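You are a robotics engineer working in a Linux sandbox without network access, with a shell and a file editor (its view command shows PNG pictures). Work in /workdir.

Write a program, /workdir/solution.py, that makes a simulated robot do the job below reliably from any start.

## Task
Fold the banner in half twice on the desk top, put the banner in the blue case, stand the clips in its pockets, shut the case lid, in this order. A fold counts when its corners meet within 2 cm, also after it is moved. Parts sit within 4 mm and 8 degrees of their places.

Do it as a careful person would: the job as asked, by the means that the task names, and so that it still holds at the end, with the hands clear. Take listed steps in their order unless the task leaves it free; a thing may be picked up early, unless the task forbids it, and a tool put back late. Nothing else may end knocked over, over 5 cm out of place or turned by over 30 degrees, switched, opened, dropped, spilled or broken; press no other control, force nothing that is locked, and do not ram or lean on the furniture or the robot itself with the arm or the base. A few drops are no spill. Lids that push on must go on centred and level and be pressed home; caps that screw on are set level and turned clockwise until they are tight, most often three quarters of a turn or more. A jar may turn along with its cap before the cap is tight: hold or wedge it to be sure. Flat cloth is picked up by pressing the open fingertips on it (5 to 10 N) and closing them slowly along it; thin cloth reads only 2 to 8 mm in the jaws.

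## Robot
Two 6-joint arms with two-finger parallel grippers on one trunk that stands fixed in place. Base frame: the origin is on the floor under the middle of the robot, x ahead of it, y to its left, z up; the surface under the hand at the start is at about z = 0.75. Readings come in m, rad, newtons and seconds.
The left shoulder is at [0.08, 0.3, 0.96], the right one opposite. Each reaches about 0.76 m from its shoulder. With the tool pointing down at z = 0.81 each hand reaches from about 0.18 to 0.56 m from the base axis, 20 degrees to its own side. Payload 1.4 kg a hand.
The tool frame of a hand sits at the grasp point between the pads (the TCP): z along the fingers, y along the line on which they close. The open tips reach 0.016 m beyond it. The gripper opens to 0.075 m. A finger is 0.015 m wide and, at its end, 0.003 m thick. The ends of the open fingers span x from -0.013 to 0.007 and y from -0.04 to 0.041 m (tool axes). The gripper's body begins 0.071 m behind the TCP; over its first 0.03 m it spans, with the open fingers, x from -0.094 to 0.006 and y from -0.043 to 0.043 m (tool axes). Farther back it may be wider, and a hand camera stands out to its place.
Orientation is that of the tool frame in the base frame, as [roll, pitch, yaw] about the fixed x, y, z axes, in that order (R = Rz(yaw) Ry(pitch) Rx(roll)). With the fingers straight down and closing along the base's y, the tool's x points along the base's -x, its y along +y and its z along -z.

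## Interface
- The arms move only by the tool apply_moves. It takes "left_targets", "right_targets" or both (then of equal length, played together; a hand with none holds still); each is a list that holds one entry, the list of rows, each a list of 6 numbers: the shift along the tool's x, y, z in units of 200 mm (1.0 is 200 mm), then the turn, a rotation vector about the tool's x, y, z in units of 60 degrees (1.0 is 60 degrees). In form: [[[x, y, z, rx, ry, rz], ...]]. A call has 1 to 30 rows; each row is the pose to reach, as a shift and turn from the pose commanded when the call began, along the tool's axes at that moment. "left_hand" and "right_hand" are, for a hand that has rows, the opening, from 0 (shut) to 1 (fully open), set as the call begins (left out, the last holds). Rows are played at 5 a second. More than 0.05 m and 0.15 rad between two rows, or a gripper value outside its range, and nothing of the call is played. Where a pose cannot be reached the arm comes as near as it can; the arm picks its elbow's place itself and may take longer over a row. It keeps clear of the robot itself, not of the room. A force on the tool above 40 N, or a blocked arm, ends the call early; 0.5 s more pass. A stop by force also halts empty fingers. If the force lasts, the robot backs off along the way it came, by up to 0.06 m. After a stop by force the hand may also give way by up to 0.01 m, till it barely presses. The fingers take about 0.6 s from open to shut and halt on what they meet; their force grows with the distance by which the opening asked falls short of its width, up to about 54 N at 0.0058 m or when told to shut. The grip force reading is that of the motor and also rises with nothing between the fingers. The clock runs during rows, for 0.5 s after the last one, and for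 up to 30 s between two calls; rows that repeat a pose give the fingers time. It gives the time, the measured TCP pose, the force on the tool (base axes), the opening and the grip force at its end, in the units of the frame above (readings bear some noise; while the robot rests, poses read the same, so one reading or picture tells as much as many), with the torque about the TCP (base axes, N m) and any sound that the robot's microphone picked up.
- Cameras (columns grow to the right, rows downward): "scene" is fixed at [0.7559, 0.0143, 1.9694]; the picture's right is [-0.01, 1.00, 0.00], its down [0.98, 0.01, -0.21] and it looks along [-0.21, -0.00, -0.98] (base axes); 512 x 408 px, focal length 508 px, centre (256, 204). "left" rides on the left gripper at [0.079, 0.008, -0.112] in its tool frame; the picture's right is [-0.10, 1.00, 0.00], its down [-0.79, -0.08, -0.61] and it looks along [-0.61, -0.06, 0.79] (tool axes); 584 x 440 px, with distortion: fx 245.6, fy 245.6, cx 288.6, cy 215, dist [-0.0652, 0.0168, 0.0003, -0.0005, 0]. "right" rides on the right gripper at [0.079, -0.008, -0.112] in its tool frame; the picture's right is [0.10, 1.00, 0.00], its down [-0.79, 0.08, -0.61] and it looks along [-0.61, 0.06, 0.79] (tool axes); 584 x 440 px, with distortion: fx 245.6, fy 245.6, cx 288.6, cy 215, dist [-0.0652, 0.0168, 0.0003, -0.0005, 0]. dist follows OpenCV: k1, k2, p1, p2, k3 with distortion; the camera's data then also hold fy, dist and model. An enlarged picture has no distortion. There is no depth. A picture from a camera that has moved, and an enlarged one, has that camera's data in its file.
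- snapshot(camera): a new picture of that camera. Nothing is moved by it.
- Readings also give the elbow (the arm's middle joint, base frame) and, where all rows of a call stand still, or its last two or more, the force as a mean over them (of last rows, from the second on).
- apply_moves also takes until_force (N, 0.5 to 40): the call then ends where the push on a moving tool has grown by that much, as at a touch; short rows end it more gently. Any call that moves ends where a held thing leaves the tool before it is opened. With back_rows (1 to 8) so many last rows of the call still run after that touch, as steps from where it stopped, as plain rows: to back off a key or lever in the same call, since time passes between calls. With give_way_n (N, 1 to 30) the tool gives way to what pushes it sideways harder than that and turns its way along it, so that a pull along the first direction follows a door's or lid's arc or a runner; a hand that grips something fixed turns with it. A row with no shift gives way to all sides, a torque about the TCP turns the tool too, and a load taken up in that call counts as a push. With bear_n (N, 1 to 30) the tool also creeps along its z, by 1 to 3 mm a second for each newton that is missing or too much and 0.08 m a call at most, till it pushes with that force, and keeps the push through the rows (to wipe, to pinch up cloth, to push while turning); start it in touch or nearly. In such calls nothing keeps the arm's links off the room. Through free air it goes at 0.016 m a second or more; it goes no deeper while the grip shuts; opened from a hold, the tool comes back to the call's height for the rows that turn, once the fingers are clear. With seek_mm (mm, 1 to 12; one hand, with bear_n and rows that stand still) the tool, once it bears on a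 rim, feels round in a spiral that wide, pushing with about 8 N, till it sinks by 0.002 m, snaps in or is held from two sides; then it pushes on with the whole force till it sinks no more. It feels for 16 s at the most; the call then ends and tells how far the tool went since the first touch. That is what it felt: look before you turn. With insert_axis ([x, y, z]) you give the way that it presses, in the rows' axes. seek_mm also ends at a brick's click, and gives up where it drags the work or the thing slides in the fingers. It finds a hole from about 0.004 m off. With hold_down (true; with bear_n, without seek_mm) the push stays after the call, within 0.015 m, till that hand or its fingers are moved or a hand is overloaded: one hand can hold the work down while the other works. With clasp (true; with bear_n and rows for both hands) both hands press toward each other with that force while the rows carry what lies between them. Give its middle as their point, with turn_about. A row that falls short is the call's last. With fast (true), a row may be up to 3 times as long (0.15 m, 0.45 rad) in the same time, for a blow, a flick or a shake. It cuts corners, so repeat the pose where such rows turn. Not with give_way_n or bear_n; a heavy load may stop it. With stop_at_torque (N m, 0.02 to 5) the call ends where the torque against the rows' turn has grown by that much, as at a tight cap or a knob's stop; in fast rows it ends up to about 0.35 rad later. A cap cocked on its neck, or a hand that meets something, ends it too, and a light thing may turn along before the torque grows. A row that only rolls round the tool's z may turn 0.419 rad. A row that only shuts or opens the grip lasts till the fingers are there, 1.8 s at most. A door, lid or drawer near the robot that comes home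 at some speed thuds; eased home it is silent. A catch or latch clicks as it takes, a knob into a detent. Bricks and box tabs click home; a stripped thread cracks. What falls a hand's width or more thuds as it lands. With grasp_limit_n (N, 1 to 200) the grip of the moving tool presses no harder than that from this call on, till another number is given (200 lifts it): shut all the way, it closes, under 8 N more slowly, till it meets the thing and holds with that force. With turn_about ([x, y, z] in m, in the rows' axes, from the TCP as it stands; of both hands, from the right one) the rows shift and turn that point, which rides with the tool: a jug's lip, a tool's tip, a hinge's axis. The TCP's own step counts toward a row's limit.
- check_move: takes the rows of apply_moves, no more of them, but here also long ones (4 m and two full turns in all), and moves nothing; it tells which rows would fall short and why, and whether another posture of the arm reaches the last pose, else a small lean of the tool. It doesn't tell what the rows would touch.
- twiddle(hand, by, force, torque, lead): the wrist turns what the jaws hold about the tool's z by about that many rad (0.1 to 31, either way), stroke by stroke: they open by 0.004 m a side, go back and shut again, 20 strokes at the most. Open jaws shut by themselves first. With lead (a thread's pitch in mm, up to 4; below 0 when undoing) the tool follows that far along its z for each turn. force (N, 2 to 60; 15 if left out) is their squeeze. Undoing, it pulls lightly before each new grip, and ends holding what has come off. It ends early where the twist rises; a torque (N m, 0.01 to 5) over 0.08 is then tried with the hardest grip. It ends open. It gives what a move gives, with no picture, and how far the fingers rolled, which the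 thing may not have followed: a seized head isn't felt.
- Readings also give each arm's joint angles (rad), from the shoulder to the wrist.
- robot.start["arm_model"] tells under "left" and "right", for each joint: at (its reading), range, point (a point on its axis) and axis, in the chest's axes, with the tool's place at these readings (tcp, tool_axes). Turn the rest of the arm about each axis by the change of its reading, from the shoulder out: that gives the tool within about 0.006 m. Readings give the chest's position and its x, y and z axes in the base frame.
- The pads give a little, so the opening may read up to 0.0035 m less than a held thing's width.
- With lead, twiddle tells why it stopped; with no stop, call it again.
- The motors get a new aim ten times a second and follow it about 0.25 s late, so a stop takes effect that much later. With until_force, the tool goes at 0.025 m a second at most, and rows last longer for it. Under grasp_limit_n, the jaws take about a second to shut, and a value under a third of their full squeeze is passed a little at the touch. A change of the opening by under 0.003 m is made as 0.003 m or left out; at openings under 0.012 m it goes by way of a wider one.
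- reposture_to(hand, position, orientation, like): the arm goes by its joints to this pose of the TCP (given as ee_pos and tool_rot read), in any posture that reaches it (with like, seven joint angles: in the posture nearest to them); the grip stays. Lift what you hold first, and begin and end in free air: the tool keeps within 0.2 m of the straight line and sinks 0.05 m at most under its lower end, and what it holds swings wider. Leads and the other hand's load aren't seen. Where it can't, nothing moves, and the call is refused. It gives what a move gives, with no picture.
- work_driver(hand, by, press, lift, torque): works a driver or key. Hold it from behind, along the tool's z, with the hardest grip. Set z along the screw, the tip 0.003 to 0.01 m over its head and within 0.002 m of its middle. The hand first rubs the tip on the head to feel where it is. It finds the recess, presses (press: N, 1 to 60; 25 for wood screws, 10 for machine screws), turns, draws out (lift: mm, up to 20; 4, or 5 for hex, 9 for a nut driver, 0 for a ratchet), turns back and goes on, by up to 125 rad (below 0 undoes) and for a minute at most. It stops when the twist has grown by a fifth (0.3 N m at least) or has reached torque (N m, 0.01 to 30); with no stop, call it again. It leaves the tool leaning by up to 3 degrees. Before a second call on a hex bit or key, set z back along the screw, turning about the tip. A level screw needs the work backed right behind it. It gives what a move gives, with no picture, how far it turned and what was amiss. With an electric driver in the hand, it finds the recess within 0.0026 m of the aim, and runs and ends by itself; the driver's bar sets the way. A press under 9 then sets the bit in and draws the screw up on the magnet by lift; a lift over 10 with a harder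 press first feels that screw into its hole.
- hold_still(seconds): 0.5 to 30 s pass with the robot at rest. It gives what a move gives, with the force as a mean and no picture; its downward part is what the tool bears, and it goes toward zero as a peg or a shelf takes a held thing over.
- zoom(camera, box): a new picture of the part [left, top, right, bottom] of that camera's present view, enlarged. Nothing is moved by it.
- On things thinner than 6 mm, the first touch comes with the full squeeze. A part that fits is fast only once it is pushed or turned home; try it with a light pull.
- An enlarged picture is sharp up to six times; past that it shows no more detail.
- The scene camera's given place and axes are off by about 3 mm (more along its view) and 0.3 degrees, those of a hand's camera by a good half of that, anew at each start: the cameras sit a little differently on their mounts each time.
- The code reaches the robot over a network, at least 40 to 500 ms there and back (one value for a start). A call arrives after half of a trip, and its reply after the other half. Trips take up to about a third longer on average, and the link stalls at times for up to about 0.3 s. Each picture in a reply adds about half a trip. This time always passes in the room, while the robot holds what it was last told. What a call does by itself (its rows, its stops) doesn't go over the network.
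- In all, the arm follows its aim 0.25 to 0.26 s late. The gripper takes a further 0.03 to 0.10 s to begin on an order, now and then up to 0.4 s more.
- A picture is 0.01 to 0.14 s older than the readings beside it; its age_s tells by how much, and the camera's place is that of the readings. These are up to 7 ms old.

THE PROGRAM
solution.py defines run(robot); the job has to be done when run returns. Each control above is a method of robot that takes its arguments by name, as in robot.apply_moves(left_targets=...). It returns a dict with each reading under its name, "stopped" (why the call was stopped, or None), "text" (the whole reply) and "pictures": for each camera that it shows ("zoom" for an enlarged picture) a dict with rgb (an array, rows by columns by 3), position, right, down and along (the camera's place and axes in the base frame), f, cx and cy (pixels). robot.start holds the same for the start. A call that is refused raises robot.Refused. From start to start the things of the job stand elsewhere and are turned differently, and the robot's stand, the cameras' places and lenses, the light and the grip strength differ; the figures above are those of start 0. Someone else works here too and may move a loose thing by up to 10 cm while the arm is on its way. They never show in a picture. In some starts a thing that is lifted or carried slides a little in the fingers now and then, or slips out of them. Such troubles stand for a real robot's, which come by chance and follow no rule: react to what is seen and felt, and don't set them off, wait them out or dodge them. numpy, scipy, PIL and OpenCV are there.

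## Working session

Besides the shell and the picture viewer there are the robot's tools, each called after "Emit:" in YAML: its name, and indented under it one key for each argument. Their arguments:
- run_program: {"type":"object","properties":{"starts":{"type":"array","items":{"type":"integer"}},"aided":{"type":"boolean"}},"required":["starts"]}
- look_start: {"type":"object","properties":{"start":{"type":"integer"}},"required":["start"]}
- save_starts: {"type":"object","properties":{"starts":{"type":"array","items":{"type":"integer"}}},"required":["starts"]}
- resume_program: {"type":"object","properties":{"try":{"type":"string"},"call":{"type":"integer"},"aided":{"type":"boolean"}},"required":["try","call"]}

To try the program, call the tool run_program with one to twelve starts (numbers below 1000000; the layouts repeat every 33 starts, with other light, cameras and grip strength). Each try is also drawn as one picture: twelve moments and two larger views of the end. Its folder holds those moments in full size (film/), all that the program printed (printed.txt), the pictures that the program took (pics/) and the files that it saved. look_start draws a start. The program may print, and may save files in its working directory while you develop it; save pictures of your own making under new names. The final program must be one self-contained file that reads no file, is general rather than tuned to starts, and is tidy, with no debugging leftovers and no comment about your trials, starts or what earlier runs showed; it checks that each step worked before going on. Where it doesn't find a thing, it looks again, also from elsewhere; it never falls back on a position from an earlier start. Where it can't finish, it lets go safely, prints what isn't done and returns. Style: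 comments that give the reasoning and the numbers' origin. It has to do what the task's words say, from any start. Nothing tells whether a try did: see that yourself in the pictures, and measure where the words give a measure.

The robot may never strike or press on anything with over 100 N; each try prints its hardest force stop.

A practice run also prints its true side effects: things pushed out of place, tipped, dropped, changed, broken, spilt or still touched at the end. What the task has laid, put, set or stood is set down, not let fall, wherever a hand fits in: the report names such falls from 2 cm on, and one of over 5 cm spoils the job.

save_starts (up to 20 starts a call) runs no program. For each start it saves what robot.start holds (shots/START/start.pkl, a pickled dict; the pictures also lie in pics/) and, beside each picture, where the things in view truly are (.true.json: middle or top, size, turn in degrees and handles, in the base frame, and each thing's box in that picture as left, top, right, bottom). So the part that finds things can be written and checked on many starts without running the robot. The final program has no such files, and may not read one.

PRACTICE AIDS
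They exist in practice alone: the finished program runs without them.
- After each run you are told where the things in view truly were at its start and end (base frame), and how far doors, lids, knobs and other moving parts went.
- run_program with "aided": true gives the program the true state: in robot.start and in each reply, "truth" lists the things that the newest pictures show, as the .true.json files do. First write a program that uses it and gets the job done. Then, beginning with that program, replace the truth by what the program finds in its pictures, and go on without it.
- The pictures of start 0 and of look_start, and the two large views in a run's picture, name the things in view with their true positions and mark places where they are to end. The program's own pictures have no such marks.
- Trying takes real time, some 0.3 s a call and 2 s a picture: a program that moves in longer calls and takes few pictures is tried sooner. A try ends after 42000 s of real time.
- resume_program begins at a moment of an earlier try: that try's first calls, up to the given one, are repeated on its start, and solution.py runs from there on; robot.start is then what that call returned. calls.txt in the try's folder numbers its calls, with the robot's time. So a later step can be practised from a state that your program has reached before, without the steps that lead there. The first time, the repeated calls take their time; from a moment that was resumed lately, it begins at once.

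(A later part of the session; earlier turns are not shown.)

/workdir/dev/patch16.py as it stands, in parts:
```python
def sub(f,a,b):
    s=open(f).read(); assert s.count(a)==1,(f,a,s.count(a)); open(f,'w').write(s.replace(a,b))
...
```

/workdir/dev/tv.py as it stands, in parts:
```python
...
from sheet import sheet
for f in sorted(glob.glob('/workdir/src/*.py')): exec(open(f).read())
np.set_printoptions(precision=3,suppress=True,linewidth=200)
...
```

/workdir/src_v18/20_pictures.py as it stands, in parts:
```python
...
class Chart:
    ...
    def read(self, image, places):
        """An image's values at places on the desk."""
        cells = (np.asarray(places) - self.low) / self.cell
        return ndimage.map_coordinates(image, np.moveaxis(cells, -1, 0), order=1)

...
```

```bash
cd /workdir; cat > dev/strip.py <<'EOF'
"""src/ -> fin/: the same files without the debugging calls."""
import glob, os, re
os.makedirs('/workdir/fin', exist_ok=True)
for f in sorted(glob.glob('/workdir/src/*.py')):
    out=[]
    for l in open(f).read().split('\n'):
        if re.match(r'\s*(log\(|dbg_)', l): continue
        l=re.sub(r'; (dbg_|log\().*$', '', l)
        out.append(l)
    open('/workdir/fin/'+os.path.basename(f),'w').write('\n'.join(out))
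EOF
python3 dev/strip.py; cat fin/10_motion.py
```

```text
import re
from contextlib import suppress
from copy import copy
from functools import lru_cache
from itertools import chain, islice, product

import numpy as np
import cv2
from scipy import ndimage
from scipy.optimize import least_squares
from scipy.spatial.transform import Rotation

# ---------------------------------------------------------------------------------------------
# Geometry of the arms
# ---------------------------------------------------------------------------------------------

HANDS = ("left", "right")
SIDE = {"left": 1.0, "right": -1.0}
OTHER = {"left": "right", "right": "left"}
DESK_Z = 0.75
TIP = 0.016  # the fingertips reach this far beyond the TCP
FULL_GAP = 0.075
ROW_TIME, LONGEST_ROW = 0.2, 0.125
UP = np.array([0.0, 0.0, 1.0])
POINTING_DOWN = np.diag([-1.0, 1.0, -1.0])

# Link sizes and joint ranges, read off robot.start["arm_model"].
ARM_ROOT = {hand: np.array([0.06, 0.3 * SIDE[hand]]) for hand in HANDS}
SHOULDER_OUT, SHOULDER_Z = 0.02, 0.96
UPPER_ARM, FOREARM, WRIST_LINK, ELBOW_ZERO = 0.264, 0.2523, 0.074, 0.240
WRIST_TO_TCP = np.array([0.0437, 0.0, 0.1664])
JOINT_LOW = np.array([-2.58, -1.536, 0.30, -1.536, -1.536, -2.059])
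JOINT_HIGH = np.array([2.58, 2.059, 3.054, 1.536, 1.536, 2.059])
# Where there is a choice the elbow is kept bent: stretched, its friction can read as a force of 40 N on the tool.
ELBOW_BENT, ELBOW_WELL_BENT = 0.58, 0.75
MOST_TWIST = 1.92  # of the hand's yaw from the arm's own direction: the last joint's range, less a margin
# The joints' zero errors turn the hand everywhere, but were measured to shift it by under 2 mm at this place.
HOME = {hand: (np.array([0.397, 0.3 * SIDE[hand], 0.883]), POINTING_DOWN) for hand in HANDS}
# Friction stops each joint short of its command; this is four fifths of that angle, so as not to overshoot.
JOINT_DRAG = np.radians([0.25, 1.0, 0.8, 0.6, 0.35, 0.6])
# Spheres (x, y, z, radius in the tool's axes) round wrist, gripper, fingers and camera, sized from pictures.
HAND_SPHERES = np.array([[-0.044, 0, -0.166, 0.045], [-0.044, 0, -0.115, 0.052], [-0.04, 0.035, -0.07, 0.035],
                         [-0.04, -0.035, -0.07, 0.035], [-0.02, 0.035, -0.03, 0.022], [-0.02, -0.035, -0.03, 0.022],
                         [-0.003, 0.025, 0.004, 0.012], [-0.003, -0.025, 0.004, 0.012], [0.035, 0, -0.125, 0.022],
                         [0.079, 0, -0.112, 0.025]])
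# The robot refuses poses that it reckons too near to itself; these margins cover how its reckoning differs from the spheres.
ARM_ROOM, TRUNK_ROOM = 0.02, 0.015
# Reasons for a stop that a sticking joint can also set off.
FELL_SHORT = "fell short"
NEARLY = "nearly reached"  # short by less than the joints' friction leaves anyway
FALSE_ALARMS = ("arm was blocked", FELL_SHORT)
LOST = "left the tool"  # cloth that only shifts between the fingers is reported so too; whether it is lost shows in the end


class Trouble(Exception):
    """A step failed in a way that the program cannot mend."""


def unit(v):
    return np.asarray(v, float) / (np.linalg.norm(v) + 1e-12)


def norm(v):
    return float(np.linalg.norm(v))


def wrap(angle, period=2 * np.pi):
    return (angle + period / 2) % period - period / 2


def bearing(v):
    return float(np.arctan2(v[1], v[0]))


def heading(angle):
    return np.array([np.cos(angle), np.sin(angle)])


def across(v):
    """The plane vector v turned a quarter turn to the left."""
    return np.array([-v[1], v[0]])


def at(xy, height):
    """The point this high above the desk."""
    return np.array([xy[0], xy[1], DESK_Z + height])


def turn(rotvec):
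    return cv2.Rodrigues(np.asarray(rotvec, float))[0]


def yawed(yaw):
    return turn(UP * yaw)


def turn_between(a, b):
    """Rotation vector, in base axes, that takes orientation a to b."""
    return Rotation.from_matrix(b @ a.T).as_rotvec()


def tool(yaw, tilt=0.0, toward=None):
    """Fingers down, closing across the direction yaw, then swung out by tilt toward a bearing."""
    toward = yaw if toward is None else toward
    axis = np.array([np.sin(toward), -np.cos(toward), 0.0])
    return turn(axis * tilt) @ turn(UP * yaw) @ POINTING_DOWN


def outward(hand, point):
    """The bearing of a point as seen from the arm's first joint."""
    return bearing(np.asarray(point)[:2] - ARM_ROOT[hand])


def joints_for(hand, position, axes):
    """Inverse kinematics: the six joint angles, and by how far (m) the pose is beyond the stretched arm."""
    wrist = position - axes @ WRIST_TO_TCP
    swing = outward(hand, wrist)
    local = turn(-UP * swing) @ axes
    sideways = np.arcsin(np.clip(local[1, 2], -1, 1))
    pitch = np.arctan2(local[0, 2], local[2, 2]) % (2 * np.pi)
    roll = bearing(((turn([0, pitch, 0]) @ turn([-sideways, 0, 0])).T @ local)[:, 0])
    out = norm(wrist[:2] - ARM_ROOT[hand]) - SHOULDER_OUT - WRIST_LINK * np.sin(pitch)
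    up = wrist[2] - SHOULDER_Z - WRIST_LINK * np.cos(pitch)
    span = np.hypot(out, up)
    bend = np.arccos(np.clip((span**2 - UPPER_ARM**2 - FOREARM**2) / (2 * UPPER_ARM * FOREARM), -1, 1))
    shoulder = np.arctan2(out, up) - np.arctan2(FOREARM * np.sin(bend), UPPER_ARM + FOREARM * np.cos(bend))
    elbow = bend + ELBOW_ZERO
    joints = np.array([swing, shoulder, elbow, wrap(pitch - shoulder - elbow), sideways, roll])
    return joints, max(0.0, span - UPPER_ARM - FOREARM)


def pose_for(hand, joints):
    """Forward kinematics."""
    swing, shoulder, elbow, wrist, sideways, roll = joints
    slopes = np.array([shoulder, shoulder + elbow - ELBOW_ZERO, shoulder + elbow + wrist])
    links = np.array([UPPER_ARM, FOREARM, WRIST_LINK])
    centre = np.append(ARM_ROOT[hand] + heading(swing) * (SHOULDER_OUT + links @ np.sin(slopes)),
                       SHOULDER_Z + links @ np.cos(slopes))
    axes = turn(UP * swing) @ turn([0, slopes[2], 0]) @ turn([-sideways, 0, 0]) @ turn(UP * roll)
    return centre + axes @ WRIST_TO_TCP, axes


def jacobian(hand, joints):
    """Shift and turn of the tool (rows) for each joint (columns)."""
    position, axes = pose_for(hand, joints)
    nudged = [pose_for(hand, joints + 1e-5 * step) for step in np.eye(6)]
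    return np.array([np.append(p - position, turn_between(axes, r)) for p, r in nudged]).T / 1e-5


def joint_room(hand, position, axes, elbow=ELBOW_BENT):
    """How far (rad) the joint nearest to a limit stays from it at this pose; below 0 if out of reach."""
    joints, beyond = joints_for(hand, position, axes)
    return float(min(*(joints - JOINT_LOW), *(JOINT_HIGH - joints), joints[2] - elbow)) - 10 * beyond


def blend(a, b, share):
    return a[0] + (b[0] - a[0]) * share, turn(turn_between(a[1], b[1]) * share) @ a[1]


def stride(a, b):
    """The distance between two poses; as in a row's limits, 3 rad count as a metre."""
    return max(norm(b[0] - a[0]), norm(turn_between(a[1], b[1])) / 3)


def within_reach(hand, pose, elbow=0.0):
    """The pose, with the fingers swung outward as far as it takes to keep the joints off their limits."""
    point, axes = pose
    pivot = np.append(-across(heading(outward(hand, point))), 0)
    best, most = pose, -np.inf
    for tilt in np.arange(0, 1.2, 0.03):
        leaning = turn(pivot * tilt) @ axes
        room = joint_room(hand, point, leaning, elbow)
        if room > 0.05:
            return point, leaning
        if room > most + 0.01:
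            best, most = (point, leaning), room
    return best


def swung(hand, a, b, share):
    """A pose between a and b on an arc round the arm's root, on which no joint turns the long way round."""
    polar = [np.array([outward(hand, p), norm(p[:2] - ARM_ROOT[hand]), p[2]]) for p, _ in (a, b)]
    swing, radius, z = polar[0] + share * (polar[1] - polar[0])
    joints = [joints_for(hand, *pose)[0] for pose in (a, b)]
    axes = pose_for(hand, joints[0] + share * (joints[1] - joints[0]))[1]
    return np.append(ARM_ROOT[hand] + radius * heading(swing), z), axes


def arm_spheres(hand, pose):
    """Middles and radii of spheres that hold the arm from the middle of the upper arm on."""
    point, axes = pose
    swing, shoulder, elbow, wrist = joints_for(hand, point, axes)[0][:4]

    def along(slope):
        return np.append(np.sin(slope) * heading(swing), np.cos(slope))

    joint = np.append(ARM_ROOT[hand] + SHOULDER_OUT * heading(swing), SHOULDER_Z) + UPPER_ARM * along(shoulder)
    forearm = joint + np.outer(np.linspace(0, FOREARM, 5), along(shoulder + elbow - ELBOW_ZERO))
    motor = point - axes @ WRIST_TO_TCP + 0.055 * along(shoulder + elbow + wrist - np.pi / 2)
    middles = np.vstack([forearm, motor, point + HAND_SPHERES[:, :3] @ axes.T, joint - 0.1 * along(shoulder)])
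    return middles, np.concatenate([[0.071] + [0.05] * 4, [0.042], HAND_SPHERES[:, 3], [0.045]])


def between_spheres(some, others):
    return float((np.linalg.norm(some[0][:, None] - others[0], axis=-1) - some[1][:, None] - others[1]).min())


def between_arms(poses):
    """How far the two arms stay from each other."""
    return between_spheres(*(arm_spheres(hand, poses[hand]) for hand in HANDS))


def off_trunk(hand, pose):
    """How far the hand stays from the beam that carries the arms, whose size is that which check_move keeps off."""
    middles, radii = arm_spheres(hand, pose)
    return float((np.linalg.norm(np.maximum(np.abs(middles) - [0.166, 0.44, 0.871], 0), axis=1) - radii).min())


def off_desk(hand, pose):
    """How far the gripper's body and the camera stay above the desk."""
    middles, radii = arm_spheres(hand, pose)
    return float((middles[:, 2] - radii)[radii >= 0.025].min() - DESK_Z)


def yaw_of(axes):
    """The yaw that tool() was given, for a tool that leans by less than a quarter turn."""
    lean = np.cross(axes[:, 2], -UP)
    return bearing(turn(unit(lean) * np.arccos(np.clip(-axes[2, 2], -1, 1))) @ -axes[:, 0])


def upright(hand, point, yaw=None, room=0.15):
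    """The pose at a point with the fingers as near to vertical as the reach allows."""
    point, out = np.array(point, float), outward(hand, point)
    yaw = out if yaw is None else out + np.clip(wrap(yaw - out), -1.8, 1.8)
    poses = [(point, tool(yaw, tilt, out)) for tilt in np.arange(0, 1.6, 0.04)]
    rooms = [min(joint_room(hand, *pose), room) for pose in poses]
    return poses[int(np.argmax(rooms))]


def fingertips(pose):
    return pose[0] + TIP * pose[1][:, 2]


def fingertips_at(hand, point, axes):
    """The pose with the fingertips at a point, its axes turned and swung outward no more than the joints require."""
    out = outward(hand, point)
    twist = wrap(yaw_of(axes) - out)
    axes = yawed(np.clip(twist, -MOST_TWIST, MOST_TWIST) - twist) @ axes
    best, most = None, -np.inf
    for tilt in np.arange(0, 1.6, 0.04):
        leaning = turn(np.append(-across(heading(out)), 0) * tilt) @ axes
        pose = point - TIP * leaning[:, 2], leaning
        room = joint_room(hand, *pose)
        if room > 0.11:
            return pose
        if room > most + 0.01:
            best, most = pose, room
    return best


def both_at(places, axes):
    """Poses for both hands' fingertips at these places, leaning apart as far as the arms need room."""
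    pivot = np.append(across(unit((places["left"] - places["right"])[:2])), 0)
    best, most = None, -np.inf
    for lean in np.arange(0, 0.71, 0.1):
        poses = {hand: fingertips_at(hand, places[hand], turn(pivot * lean * SIDE[hand]) @ axes[hand]) for hand in HANDS}
        room = between_arms(poses)
        if room > ARM_ROOM:
            return poses
        if room > most:
            best, most = poses, room
    return best


class Arms:
    """Moves the hands to true poses in the base frame, making up for the joints' zero errors and friction."""

    def __init__(self, robot):
        self.robot = robot
        self.state = robot.start
        self.zero_error = {hand: np.zeros(6) for hand in HANDS}
        self.shift = {hand: np.zeros(3) for hand in HANDS}
        self.sent, self.aim, self.lead = {}, {}, {}
        self.clicks, self.adrift = 0, set()
        for hand in HANDS:
            self.take_reading_as_aim(hand)

    def reading(self, hand):
        axes = Rotation.from_euler("xyz", self.state[hand + "_tool_rot"]).as_matrix()
        return np.array(self.state[hand + "_ee_pos"]), axes

    def joints(self, hand):
        return joints_for(hand, *self.reading(hand))[0] + self.zero_error[hand]

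    def joints_at(self, hand, pose):
        return joints_for(hand, pose[0] - self.shift[hand], pose[1])[0]

    def pose(self, hand, joints=None):
        point, axes = pose_for(hand, self.joints(hand) if joints is None else joints)
        return point + self.shift[hand], axes

    def gap(self, hand):
        return self.state[hand + "_finger_gap"]

    def set_zero_error(self, hand, zero_error):
        aim = self.joints_at(hand, self.aim[hand]) + zero_error - self.zero_error[hand]
        self.zero_error[hand] = zero_error
        self.shift[hand] = HOME[hand][0] - pose_for(hand, joints_for(hand, *HOME[hand])[0] + zero_error)[0]
        self.aim[hand] = self.pose(hand, aim)

    def take_reading_as_aim(self, hand):
        self.sent[hand], self.aim[hand], self.lead[hand] = self.reading(hand), self.pose(hand), np.zeros(6)

    def elbow(self, hand):
        return self.state[hand + "_joint angles"][3]

    def regain(self, hand):
        """Set the commanded pose and the posture anew, in free air.

        Rows count from the commanded pose, which is only roughly known after a stop.
        And an elbow that has gone through the straight stays on that side, where the arm sweeps far wider than planned.
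        """
        if hand in self.adrift or self.elbow(hand) < JOINT_LOW[2] + 0.1:
            point, axes = self.sent[hand]
            # The tool may sink by 5 cm on the way.
            point, axes = within_reach(hand, (np.maximum(point, [-1, -1, DESK_Z + TIP + 0.06]), axes), ELBOW_WELL_BENT)
            joints = joints_for(hand, point, axes)[0]
            like = np.array(self.state[hand + "_joint angles"])
            like[[1, 3, 4]] = joints[1:4]
            with suppress(self.robot.Refused):
                self.state = self.robot.reposture_to(hand=hand, position=point.tolist(), like=like.tolist(),
                                                     orientation=Rotation.from_matrix(axes).as_euler("xyz").tolist())
                self.sent[hand], self.aim[hand] = (point, axes), self.pose(hand, joints + self.zero_error[hand] - self.lead[hand])
                self.adrift.discard(hand)

    def _commands(self, hand, poses):
        """The poses to ask for: each joint's command leads by its drag in the direction in which it moves."""
        commands, before = [], self.joints_at(hand, self.aim[hand])
        for pose in poses:
            joints, lead = self.joints_at(hand, pose), self.lead[hand]
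            self.lead[hand] = np.clip(lead + 3 * (joints - before), np.minimum(lead, -JOINT_DRAG), np.maximum(lead, JOINT_DRAG))
            commands.append(pose_for(hand, np.clip(joints + self.lead[hand] - self.zero_error[hand], JOINT_LOW, JOINT_HIGH)))
            before = joints
        return commands

    def _play(self, rows, gaps=None, **options):
        """One call of apply_moves. Returns why it ended early, if it did."""
        commands = {hand: self._commands(hand, poses) for hand, poses in rows.items()}
        for hand, poses in commands.items():
            origin, axes = self.sent[hand]
            options[hand + "_targets"] = [[
                (axes.T @ (p - origin) / 0.2).tolist() + (axes.T @ turn_between(axes, r) / (np.pi / 3)).tolist()
                for p, r in poses]]
            if max(map(stride, [self.sent[hand]] + poses, poses)) > 0.049:
                options["fast"] = True
        for hand, gap in (gaps or {}).items():
            options[hand + "_hand"] = float(np.clip(gap / FULL_GAP, 0, 1))
        try:
            self.state = self.robot.apply_moves(**options)
        except self.robot.Refused as refusal:
            return f"refused: {refusal}"
        self.clicks += "click" in self.state["text"]
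        stopped = self.state["stopped"]
        short = re.search(r"out of reach.*?row (\d+)", self.state["text"])
        if short and not stopped:
            lacks = [max(float(m), float(rad) / 15) for m, rad in re.findall(r"short by ([\d.]+) m and ([\d.]+) rad", self.state["text"])]
            stopped = f"{NEARLY if max(lacks, default=1) < 0.0065 else FELL_SHORT} in row {short[1]}"
        for hand in HANDS if stopped else ():
            # A stop also makes an idle hand's present place its command.
            self.take_reading_as_aim(hand)
            self.adrift.add(hand)
        for hand in () if stopped else rows:
            self.sent[hand], self.aim[hand] = commands[hand][-1], rows[hand][-1]
        return stopped

    def follow(self, paths, speed=0.2, gaps=None, wait=0, **options):
        """Move the hands in step through their waypoints; speed is in m/s, or a list with one for each leg."""
        legs = len(next(iter(paths.values())))
        rows = {hand: [] for hand in paths}
        for leg, pace in enumerate(np.broadcast_to(speed, legs)):
            ends = {hand: (path[leg - 1] if leg else self.aim[hand], path[leg]) for hand, path in paths.items()}
            count = max(1, int(np.ceil(max(stride(*pair) for pair in ends.values()) / (ROW_TIME * pace))))
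            shares = np.arange(1, count + 1) / count
            if leg == legs - 1 and pace > 0.15:
                shares = np.insert(shares, -1, 1 - 0.25 / count)  # a gentle stop, as the wrist trails
            for hand, pair in ends.items():
                rows[hand] += [within_reach(hand, blend(*pair, share)) for share in shares]
        return self.play(rows, gaps, wait, **options)

    def play(self, rows, gaps=None, wait=0, despite=FALSE_ALARMS, **options):
        """Any number of rows; a hand that has fewer waits for the other. A stop for a reason in despite is passed over once."""
        count = max(map(len, rows.values())) + wait
        steps = {hand: [self.aim[hand]] for hand in rows}
        for index in range(count):
            ends = {hand: (steps[hand][-1], poses[min(index, len(poses) - 1)]) for hand, poses in rows.items()}
            parts = 1 + int(max(stride(*pair) for pair in ends.values()) / LONGEST_ROW)
            for hand, pair in ends.items():
                steps[hand] += [blend(*pair, part / parts) for part in range(1, parts + 1)]
        for first in range(1, len(next(iter(steps.values()))), 30):
            stopped = self._play({hand: poses[first:first + 30] for hand, poses in steps.items()}, gaps, **options)
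            row = re.search(r"in row (\d+)", stopped or "")
            if row and NEARLY in stopped:
                rest = {hand: poses[first + int(row[1]):] for hand, poses in steps.items()}
                return self.play(rest, gaps, despite=despite, **options) if all(rest.values()) else None
            if row and any(reason in stopped for reason in despite):
                rest = {hand: poses[min(first + int(row[1]), len(poses)) - 1:] for hand, poses in steps.items()}
                return self.play(rest, gaps, despite=(), **options)
            if stopped:
                return stopped
        return None

    def go(self, hand, *waypoints, gap=None, **options):
        return self.follow({hand: list(waypoints)}, gaps=None if gap is None else {hand: gap}, **options)

    def grip(self, gaps, **options):
        return self.play({hand: [self.aim[hand]] for hand in gaps}, gaps, **options)

    def settle(self, hands, tolerance=0.001, tries=4):
        """Nudge the joints' commands till the hands, which must be free of contact, rest at their aims."""
        for _ in range(tries):
            off = [hand for hand in hands if stride(self.pose(hand), self.aim[hand]) > tolerance]
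            if not off:
                return
            for hand in off:
                miss = self.joints_at(hand, self.aim[hand]) - self.joints(hand)
                way = np.sign(miss)
                # A joint sticks till its command is a whole drag ahead; what it already has of that counts.
                lead = way * np.maximum(way * (self.lead[hand] + miss), 0.8 * JOINT_DRAG)
                self.lead[hand] = np.where(np.abs(miss) > 0.001, lead, self.lead[hand])
            self.play({hand: [self.aim[hand]] for hand in off})
```

```bash
cd /workdir; sleep 1; cat fin/30_bannerview.py fin/40_eyes.py fin/35_clipview.py
```

```text
# ---------------------------------------------------------------------------------------------
# Seeing the banner
# ---------------------------------------------------------------------------------------------

LONG, SHORT = 0.42, 0.297  # the banner's sides, measured where it lay flat
PRINTED = 0.07  # the share of print in the banner's middle measures over 0.16 on its front and under 0.02 on its back


class Tip:
    """A pointed place of the banner's outline, with the two edges that leave it."""

    def __init__(self, place, edges, index=0):
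        self.place, self.edges, self.index = place, edges, index
        self.inward = unit(edges[0] + edges[1])
        self.angle = float(np.arccos(np.clip(edges[0] @ edges[1], -1, 1)))
        self.lack = 0.0  # by how much the cloth falls short of it

    @classmethod
    def square(cls, place, inward):
        return cls(place, [heading(bearing(inward) + side * np.pi / 4) for side in (-1, 1)])

    @classmethod
    def side(cls, place, inward):
        """A place on a straight edge."""
        tip = cls(place, [-across(inward), across(inward)])
        tip.inward = inward
        return tip


class BannerView:
    """The banner's outline on the desk and the tips of that outline, from one picture."""

    def __init__(self, camera, low, high, height=0.002):
        self.camera = camera
        self.chart = chart = Chart(low, high, height)
        self.tint = camera.sample(np.where(camera.hidden, 0, purpleness(camera.rgb)), chart.points)
        self.hidden = cv2.dilate(camera.sample(camera.hidden.astype(np.uint8), chart.points, 1), disc(4))
        self.hidden[[0, 1, -2, -1]] = self.hidden[:, [0, 1, -2, -1]] = 1
        ground = cv2.morphologyEx((self.tint > 0.3).astype(np.uint8), cv2.MORPH_OPEN, disc(1))
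        # The print is too pale to tell from the floor by itself, but it is never far from the ground colour.
        mask = ground | (cv2.morphologyEx(ground, cv2.MORPH_CLOSE, disc(11)) & (self.tint > 0.06))
        labels, count = ndimage.label(ndimage.binary_fill_holes(cv2.morphologyEx(mask, cv2.MORPH_CLOSE, disc(2))))
        sizes = np.bincount(labels.ravel(), minlength=2)[1:]
        self.mask = labels == 1 + sizes.argmax()
        self.area = sizes.max() * chart.cell**2
        self.found = self.area > 4e-4
        self.tips, self.line = [], np.zeros((0, 2))
        if self.found:
            self.middle = chart.points[self.mask][:, :2].mean(0)
            self.line = self._even(chart.outline(self.mask))
            self.seen = chart.read(self.hidden, self.line) == 0
            self.tips = self._find_tips()

    @staticmethod
    def _even(line):
        """The outline smoothed and with one point for each millimetre."""
        line = ndimage.gaussian_filter1d(line, 1.5, axis=0, mode="wrap")
        line = np.vstack([line, line[:1]])
        run = np.append(0, np.cumsum(np.linalg.norm(np.diff(line, axis=0), axis=1)))
        steps = np.arange(0, run[-1], 0.001)
        return np.column_stack([np.interp(steps, run, line[:, k]) for k in (0, 1)])

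    def _find_tips(self):
        line = self.line
        ahead, behind = np.roll(line, -18, 0) - line, np.roll(line, 18, 0) - line
        opening = (np.arctan2(behind[:, 1], behind[:, 0]) - np.arctan2(ahead[:, 1], ahead[:, 0])) % (2 * np.pi)
        sharpest = (opening == ndimage.minimum_filter1d(opening, 31, mode="wrap")) & (opening < np.radians(140))
        return [self._tip_at(index) for index in np.flatnonzero(sharpest & self.seen)]

    def _tip_at(self, index):
        sides = [self.line[(index + sign * np.arange(5, 26)) % len(self.line)] for sign in (1, -1)]
        edges = [unit(side[10:].mean(0) - side[:10].mean(0)) for side in sides]
        tip = Tip(self.line[index], edges, index)
        if tip.angle > np.radians(150):
            tip.inward = across(unit(edges[0] - edges[1]))
        return tip

    def tip_toward(self, direction):
        """The place of the outline that sticks out farthest in a direction."""
        index = int(np.argmax(self.line @ direction))
        return min([tip for tip in self.tips if norm(tip.place - self.line[index]) < 0.012] or [self._tip_at(index)],
                   key=lambda tip: tip.angle)

    def straight(self, index, steps):
        """A point of the line that fits the outline these steps on from an index, and its direction."""
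        part = self.line[(index + steps) % len(self.line)]
        way = np.linalg.svd(part - part.mean(0), full_matrices=False)[2][0]
        return part.mean(0), way * np.sign(way @ (part[-1] - part[0]))

    def corner_toward(self, direction):
        """The corner farthest in a direction, placed where its two edges would meet even if it is turned in."""
        corner = self.tip_toward(direction)
        for _ in range(2):
            (first, onward), (second, back) = (self.straight(corner.index, sign * np.arange(28, 86)) for sign in (1, -1))
            if abs(onward @ back) < 0.9:
                place = first + onward * np.linalg.solve(np.column_stack([onward, -back]), second - first)[0]
                gaps = np.linalg.norm(self.line - place, axis=1)
                corner = Tip(place, [onward, back], int(gaps.argmin()))
                corner.lack = max(0.0, -cv2.pointPolygonTest(self.line.astype(np.float32), tuple(map(float, place)), True))
        return corner

    def along_edge(self, corner, sign, distance):
        """The place on the outline that far from a corner, counterclockwise if the sign is 1."""
        order = (corner.index + sign * np.arange(len(self.line))) % len(self.line)
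        index = order[np.argmax(np.linalg.norm(self.line[order] - corner.place, axis=1) >= distance)]
        return Tip.side(self.line[index], across(self.straight(index, np.arange(-22, 41) * sign)[1] * sign))

    def printed(self, lane, aheads, lefts):
        """The share of the banner that shows print in this part of a lane."""
        local = lane.local(self.chart.points[..., :2] - lane.origin)
        part = (cv2.erode(self.mask.astype(np.uint8), disc(4)) > 0) & (self.hidden == 0)
        for axis, (low, high) in enumerate((aheads, lefts)):
            part &= (low < local[..., axis]) & (local[..., axis] < high)
        return (self.tint[part] < 0.3).sum() / (part.sum() + 100)


class Lane:
    """A strip of the desk along which the banner is drawn out; its trailing edge comes to rest at the origin."""

    def __init__(self, origin, slant, cost=0.0):
        self.origin, self.slant, self.cost = np.array(origin), slant, cost
        self.ahead, self.left = heading(slant), across(heading(slant))

    @classmethod
    def behind(cls, tips):
        """The lane that starts at an end of the banner, given as its left and right tip."""
        return cls((tips[0].place + tips[1].place) / 2, bearing(tips[0].place - tips[1].place) - np.pi / 2)

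    def point(self, ahead, left=0.0):
        return self.origin + ahead * self.ahead + left * self.left

    def local(self, way):
        return np.stack([way @ self.ahead, way @ self.left], -1)

    def sides(self, ahead, width):
        """The places that far ahead on the left and the right edge of a cloth in the lane."""
        return [Tip.side(self.point(ahead, side * width / 2), -side * self.left) for side in (1, -1)]

    def ends(self, depth, left=0.0):
        """The places on the far and the near edge of a cloth in the lane."""
        return [Tip.side(self.point(depth, left), -self.ahead), Tip.side(self.point(0, left), self.ahead)]


class Sheet(Lane):
    """The banner as a lane of about the given slant that starts between its two near corners."""

    def __init__(self, view, slant):
        way = Lane([0, 0], slant)
        self.view, self.near = view, [view.corner_toward(0.8 * side * way.left - way.ahead) for side in (1, -1)]
        lane = Lane.behind(self.near)
        super().__init__(lane.origin, lane.slant)
        self.width = norm(self.near[0].place - self.near[1].place)
        local = self.local(view.line - self.origin)
        self.extent = np.ptp(local, axis=0)
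        # The depth in each of five strips, which a layer that sticks out adds to.
        strips = [local[abs(local[:, 1] - share * self.width) < 0.06 * self.width, 0] for share in (0.4, 0.2, 0, -0.2, -0.4)]
        self.depths = np.array([np.ptp(strip) if len(strip) else 0.0 for strip in strips])
        self.depth = float(np.median(self.depths))

    def shows_front(self):
        return self.view.printed(self, (0.08, 0.22), (-0.1, 0.1)) > PRINTED

    def apart(self, width, depth):
        """How far apart the corners of a fold of this size lie, by its outline.

        A layer that sticks out sideways adds as much to the width, a longer one half as much to the depth.
        Blur takes a millimetre or two off the width.
        """
        return np.hypot(max(self.extent[1] - width + 0.001, 0), 2 * max(self.depths.max() - depth - 0.001, 0))

    def is_neat(self, width, depth, most_apart, hidden=0):
        """Whether it is such a fold, with whole corners that meet; so many of its strips may be partly hidden.

        A crease that stands up takes some off the depth.
        """
        return (self.apart(width, depth) < most_apart and max(corner.lack for corner in self.near) < 0.003 + most_apart / 2
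                and self.width > width - 0.012 and np.sort(self.depths)[hidden] > depth - 0.018)

    def on_sides(self, distance):
        """The places on the left and the right edge that far from the near corners."""
        return [self.view.along_edge(corner, sign, distance) for corner, sign in zip(self.near, (-1, 1))]

    def widths(self):
        """Those of its far and its near edge."""
        far = [self.view.corner_toward(0.8 * side * self.left + self.ahead).place for side in (1, -1)]
        return np.array([norm(far[0] - far[1]), self.width])

    def midline(self):
        """The lane right across its middle, and the depth there. Both are taken just beside it, where no ridge stands."""
        local = self.local(self.view.line - self.origin)
        near, far = np.percentile(local[abs(abs(local[:, 1]) - 0.035) < 0.015, 0], [25, 75])
        return Lane(self.point(near), self.slant), far - near
# ---------------------------------------------------------------------------------------------
# Looking
# ---------------------------------------------------------------------------------------------

# Drawn back and aside, the hands hide least of the desk from the scene camera.
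PARKED = {hand: (np.array([0.16, 0.5 * SIDE[hand], 1.0]), tool(0.9 * SIDE[hand])) for hand in HANDS}


class Eyes:
    """Takes pictures with the cameras' true places, and keeps track of the case."""

    def __init__(self, robot, arms):
        self.robot, self.arms = robot, arms
        self.overview = Camera(robot.start["pictures"]["scene"])
        self.scene_error = np.zeros(6)
        self.mount_error = {hand: np.zeros(6) for hand in HANDS}
        self.case = self.first_case = None

    def scene(self, points=None):
        """A picture of the scene camera, enlarged to just hold the given points."""
        if points is None:
            camera = Camera(self.robot.snapshot(camera="scene")["pictures"]["scene"])
        else:
            pixels, size = self.overview.pixels(points), np.array(self.overview.rgb.shape[1::-1])
            low = np.clip(np.floor(pixels.min(0)) - 3, 0, size - 20)
            high = np.clip(np.ceil(pixels.max(0)) + 4, low + 20, size)
            camera = Camera(self.robot.zoom(camera="scene", box=[int(v) for v in (*low, *high)])["pictures"]["zoom"])
        camera = camera.moved(self.scene_error, self.overview.position)
        camera.hidden = self._behind_arms(camera, HANDS)
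        return camera

    def from_hand(self, hand):
        arms = self.arms
        camera = Camera(self.robot.snapshot(camera=hand)["pictures"][hand])
        (read_at, read_axes), (point, axes) = arms.reading(hand), arms.pose(hand)
        camera = camera.moved(np.append(point - read_at, turn_between(read_axes, axes)), read_at)
        camera = camera.moved((self.mount_error[hand].reshape(2, 3) @ axes.T).ravel(), point)
        # The outline of fingers and gripper, traced in a picture and taken back into the tool's axes.
        mask = np.zeros(camera.rgb.shape[:2], np.uint8)
        finger = np.array([[0.007, 0, 0.017], [0.007, 0.004, 0.017], [-0.005, 0.016, -0.015], [-0.028, 0.06, -0.038],
                           [-0.045, 0.05, -0.055], [-0.045, 0, -0.04]]) + [0, arms.gap(hand) / 2, 0]
        body = np.array([[x, y, z] for x, z in ((-0.03, -0.038), (-0.06, -0.13)) for y in (-0.075, 0.075)])
        for part in (finger, finger * [1, -1, 1], body):
            fill_hull(mask, camera.pixels(point + part @ axes.T))
        camera.hidden = cv2.dilate(mask, disc(3)) > 0
        return camera

    def _behind_arms(self, camera, hands):
        """The pixels that the arms may hide, from generous boxes round their links."""
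        mask = np.zeros(camera.rgb.shape[:2], np.uint8)
        cube = box_corners([-1] * 3, [1] * 3)
        for hand in hands:
            point, axes = self.arms.pose(hand)
            links = [np.append(ARM_ROOT[hand], SHOULDER_Z), np.array(self.arms.state[hand + "_elbow"]),
                     point - axes @ (WRIST_TO_TCP + [0, 0, WRIST_LINK]), point - axes @ (WRIST_TO_TCP - [0, 0, 0.05])]
            for start, end, girth in zip(links, links[1:], (0.04, 0.04, 0.05)):
                fill_hull(mask, camera.pixels(np.vstack([start + girth * cube, end + girth * cube])))
            half = self.arms.gap(hand) / 2
            fingers = np.vstack([box_corners([-0.013, -half - 0.004, 0], [0.007, half + 0.004, TIP]),
                                 box_corners([-0.085, -0.06, -0.11], [0.006, 0.06, -0.06])])
            for part in (fingers, box_corners([0, -0.03, -0.16], [0.105, 0.03, -0.09])):
                fill_hull(mask, camera.pixels(point + part @ axes.T))
        return mask > 0

    def find_case(self, camera):
        """Look for the open case all over the desk, and fit it in an enlarged picture. Returns whether it was found."""
        colour = blueness(camera.rgb)
        chart = Chart([0.1, -0.9], [0.8, 0.5], FRAME_TOP, 0.005)
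        seen = camera.sample(np.where(camera.hidden, 0, colour - 0.5).astype(np.float32), chart.points)
        # From above it is a blue square with a grey frame round four pockets, and bare desk before and beside it.
        offsets = np.stack(np.meshgrid(*[np.arange(-0.22, 0.221, 0.005)] * 2, indexing="ij"), -1)
        yaws, scores = np.radians(np.arange(-36, 37, 6)), []
        for yaw in yaws:
            x, y = np.moveaxis(offsets @ yawed(yaw)[:2, :2], -1, 0)
            out = np.maximum(abs(x), abs(y)) - CASE_HALF
            pocket = (abs(x - POCKET_X) < POCKET_HALF[0]) & (np.abs(y[..., None] - POCKET_YS).min(-1) < POCKET_HALF[1])
            pattern = np.select([(out > 0.02) & (out < 0.05) & (x < 0), out > 0, pocket, x < DIVIDER_X[0]], [-1, 0, 2, -2], 1)
            scores.append(cv2.filter2D(seen, -1, pattern.astype(np.float32), borderType=cv2.BORDER_CONSTANT))
        score, yaw = np.max(scores, 0), yaws[np.argmax(scores, 0)]
        peaks = np.argwhere(score == ndimage.maximum_filter(score, 9))
        peaks = sorted(map(tuple, peaks), key=lambda peak: -score[peak])[:6]
        # Other blue things look much the same at this coarse scale; the edges tell them apart, of which the case shows 450 or more.
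        fits = [self._fit_case(camera, Case(*chart.points[peak][:2], yaw[peak]), (8, 5, 3), fewest=350) for peak in peaks]
        if not self.check_case(max(fits, key=lambda fit: fit[1])[0]):
            return False
        self.first_case = self.first_case or self.case
        return True

    def check_case(self, *guesses):
        """Fit the case, which is light and may have been pushed, in an enlarged picture. Returns whether it fits."""
        camera = self.scene(guesses[0].point(box_corners([-0.18, -0.17, 0], [0.2, 0.17, 0.1])))
        camera.hidden |= covered(camera.rgb)
        case, match = max((self._fit_case(camera, guess, (12, 6, 3)) for guess in guesses), key=lambda fit: fit[1])
        if match > 0.5:
            self.case = case
        return match > 0.5

    @staticmethod
    def _fit_case(camera, guess, reaches, **options):
        numbers, _, match = fit_edges(lambda v: (Case(*v).solid(), camera), [*guess.place, guess.yaw, guess.lid],
                                      [0.03, 0.03, 0.2, 0.05], blueness(camera.rgb), reaches, camera.hidden, **options)
        return Case(*numbers), match

    def register(self, camera, pivot, spread, reaches):
        """How a camera has to be shifted and turned to see the case where it stands."""
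        solid = self.case.solid()
        return fit_edges(lambda change: (solid, camera.moved(change, pivot)), np.zeros(6), spread,
                         blueness(camera.rgb), reaches, camera.hidden)

    def case_from(self, hand, camera):
        """The case's origin and axes as they are to a hand, from its picture; None if the case isn't made out."""
        point, camera = self.arms.pose(hand)[0], copy(camera)
        camera.hidden = camera.hidden | covered(camera.rgb)
        change, _, match = self.register(camera, point, [0.006] * 3 + [0.02] * 3, (14, 8, 4, 3))
        # The hand truly is elsewhere by that change, so to the hand the case seems off the other way.
        back = turn(-change[3:])
        origin = point + back @ (at(self.case.place, 0) - point - change[:3])
        return (origin, back @ yawed(self.case.yaw)) if match > 0.45 else None

    def desk(self, low, high):
        """An enlarged picture of a part of the desk."""
        return self.without_lid(self.scene(box_corners(at(low, 0), at(high, 0.03))))

    def without_lid(self, camera):
        """The picture with the lid masked, whose purple label and orange tab are like banner and clips."""
        mask = camera.hidden.astype(np.uint8)
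        for length, half in ((LID_LENGTH, CASE_HALF), (TAB_END + 0.015, TAB_HALF + 0.015)):
            spots = product(np.linspace(0, length, 7), np.linspace(-half, half, 7), (-0.005, 0.005))
            points = np.array([self.case.on_lid(*spot) for spot in spots])
            in_view = (points - camera.position) @ camera.axes[:, 2] > 0.35 * np.linalg.norm(points - camera.position, axis=1)
            if in_view.any():
                fill_hull(mask, camera.pixels(points[in_view]))
        camera.hidden = mask > 0
        return camera

    def banner(self, camera=None):
        """The banner as it lies on the desk to the left of the case."""
        low, high = self.first_case.place + [-0.21, 0.1], self.first_case.place + [0.36, 0.84]
        return BannerView(camera or self.desk(low, high), low, high)

    def banner_near(self, hand, place, height, reach=0.13):
        """The banner round a place, as that hand's camera shows it."""
        view = BannerView(self.without_lid(self.from_hand(hand)), place - reach, place + reach, height)
        return view

    def clips(self, camera=None):
        """The clips on the desk to the left of the case."""
        low, high = self.first_case.place + [-0.2, 0.14], self.first_case.place + [0.42, 0.95]
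        camera = camera or self.desk(low, high)
        clips = [clip for place, mask in orange_patches(camera) if ((low < place) & (place < high)).all() for clip in fit_clips(camera, mask)]
        return [clip for clip in clips if clip.match > 0.25]

    def clips_at_case(self, served):
        """The pockets in which a clip is seated, and the other clips in the case and before it.

        For the pockets that have been given a clip, served tells whether the hand's camera showed it seated.
        That is the closer look, and the only one where the parked arm is in the scene camera's way.
        """
        case = self.case
        camera = self.desk(*np.sort(case.point([[-0.18, -0.16, 0], [0.1, 0.16, 0]])[:, :2], 0))
        due = {pocket: Clip(*case.point([POCKET_X, pocket, 0])[:2], case.yaw + np.pi / 2, CASE_FLOOR) for pocket in POCKET_YS}
        veiled = [pocket for pocket in served if camera.sample(camera.hidden.astype(np.uint8), due[pocket].corners()[None]).any()]
        filled, astray = [pocket for pocket in veiled if served[pocket]], [due[pocket] for pocket in veiled if not served[pocket]]
        for place, mask in orange_patches(camera):
            pocket = min(POCKET_YS, key=lambda pocket: norm(place - due[pocket].place))
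            at_pocket = norm(place - due[pocket].place) < 0.025
            if at_pocket and pocket in veiled:
                continue
            if at_pocket and (seated_in(camera, at(case.place, 0), yawed(case.yaw), pocket) or served.get(pocket)):
                filled.append(pocket)
            elif abs(case.local(at(place, 0))[1]) < 0.14:
                astray.append(fit_clip(camera, mask, CASE_FLOOR))
        return filled, astray
# ---------------------------------------------------------------------------------------------
# Seeing the clips
# ---------------------------------------------------------------------------------------------

CLEAR = 0.75  # a clip that stands free bears out over 0.9 of its outline, a wrong fit under 0.6


class Clip:
    """Where a clip stands on the desk; its yaw is that of its length, and counts up to half a turn."""

    def __init__(self, x, y, yaw, foot=0.0, match=1.0):
        self.place, self.yaw, self.foot = np.array([x, y]), yaw, foot
        self.match = match  # the share of its outline that a picture bore out

    def solid(self):
        return CLIP.placed(at(self.place, self.foot), yawed(self.yaw))

    def corners(self):
        half = np.array([*CLIP_HALF, CLIP_HEIGHT])
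        return at(self.place, self.foot) + box_corners(half * [-1, -1, 0], half) @ yawed(self.yaw).T


def place_of(camera, mask):
    """About where a clip stands that shows as this patch."""
    return camera.on_plane(np.argwhere(mask).mean(0)[None, ::-1], CLIP_HEIGHT / 2)[0]


def orange_patches(camera):
    """The orange patches that are as large as one to three clips on the desk would show there, as (place, mask)."""
    orange = ((orangeness(camera.rgb) > 0.5) & ~camera.hidden).astype(np.uint8)
    count, labels, stats, middles = cv2.connectedComponentsWithStats(cv2.morphologyEx(orange, cv2.MORPH_CLOSE, disc(1)))
    patches = []
    for label in range(1, count):
        place = camera.on_plane(middles[label][None], CLIP_HEIGHT / 2)[0]
        expected = cv2.contourArea(cv2.convexHull(camera.pixels(Clip(*place, 0).corners()).astype(np.float32)))
        if 0.3 * expected < stats[label, cv2.CC_STAT_AREA] < 3.5 * expected:
            patches.append((place, labels == label))
    return patches


def fit_clip(camera, mask, foot=0.0, foot_doubt=0.001):
    """The clip that shows as this patch."""
    def overlap(yaw):
        drawn = np.zeros(mask.shape, np.uint8)
        fill_hull(drawn, camera.pixels(Clip(*place, yaw).corners()))
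        return (mask & (drawn > 0)).sum() / (mask | (drawn > 0)).sum()

    def fitted(yaw):
        numbers, _, match = fit_edges(lambda v: (Clip(*v).solid(), camera), [*place, yaw, foot], [0.01, 0.01, 0.3, foot_doubt],
                                      orangeness(camera.rgb), (max(3, size / 6), max(3, size / 12), 3), camera.hidden)
        return Clip(*numbers, match)

    place, size = place_of(camera, mask), np.sqrt(mask.sum())
    yaw = max(np.arange(0, np.pi, np.pi / 12), key=overlap)
    clip = fitted(yaw)
    return clip if clip.match > CLEAR else max([clip] + [fitted(yaw + k * np.pi / 4) for k in (1, 2, 3)], key=lambda clip: clip.match)


def fit_clips(camera, mask, *foot):
    """The clip that shows as this patch, or the two or three that stand so close that they run together in it."""
    spots = np.argwhere(mask)
    off = spots - spots.mean(0)
    order = np.argsort(off @ np.linalg.svd(off, full_matrices=False)[2][0])
    clips = []
    for count in (1, 2, 3):
        for part in np.array_split(spots[order], count):
            piece = np.zeros_like(mask)
            piece[tuple(part.T)] = True
            clips.append(fit_clip(camera, piece, *foot))
        if max(clip.match for clip in clips) > CLEAR:
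            break
    clips.sort(key=lambda clip: -clip.match)
    return [clip for rank, clip in enumerate(clips) if (rank == 0 or clip.match > 0.5)
            and all(norm(clip.place - better.place) > 2 * CLIP_HALF[1] for better in clips[:rank] if better.match > 0.5)]


def seated_in(camera, origin, axes, pocket):
    """Whether a picture shows a clip seated in this pocket of the case at that origin and with those axes.

    One that sits on the frame or leans would show 4 mm or more off the middle, or with another outline.
    """
    screen = CASE_BODY.placed(origin, axes).as_screen()

    def build(off):
        return CLIP.placed(origin + axes @ [POCKET_X + off[0], pocket + off[1], CASE_FLOOR], axes @ yawed(np.pi / 2 + off[2])) + screen, camera

    off, _, match = fit_edges(build, np.zeros(3), [0.002, 0.002, 0.05], orangeness(camera.rgb), (7, 4, 3), camera.hidden)
    return np.abs(off[:2]).max() < 0.0035 and abs(off[2]) < 0.12 and match > 0.4
```

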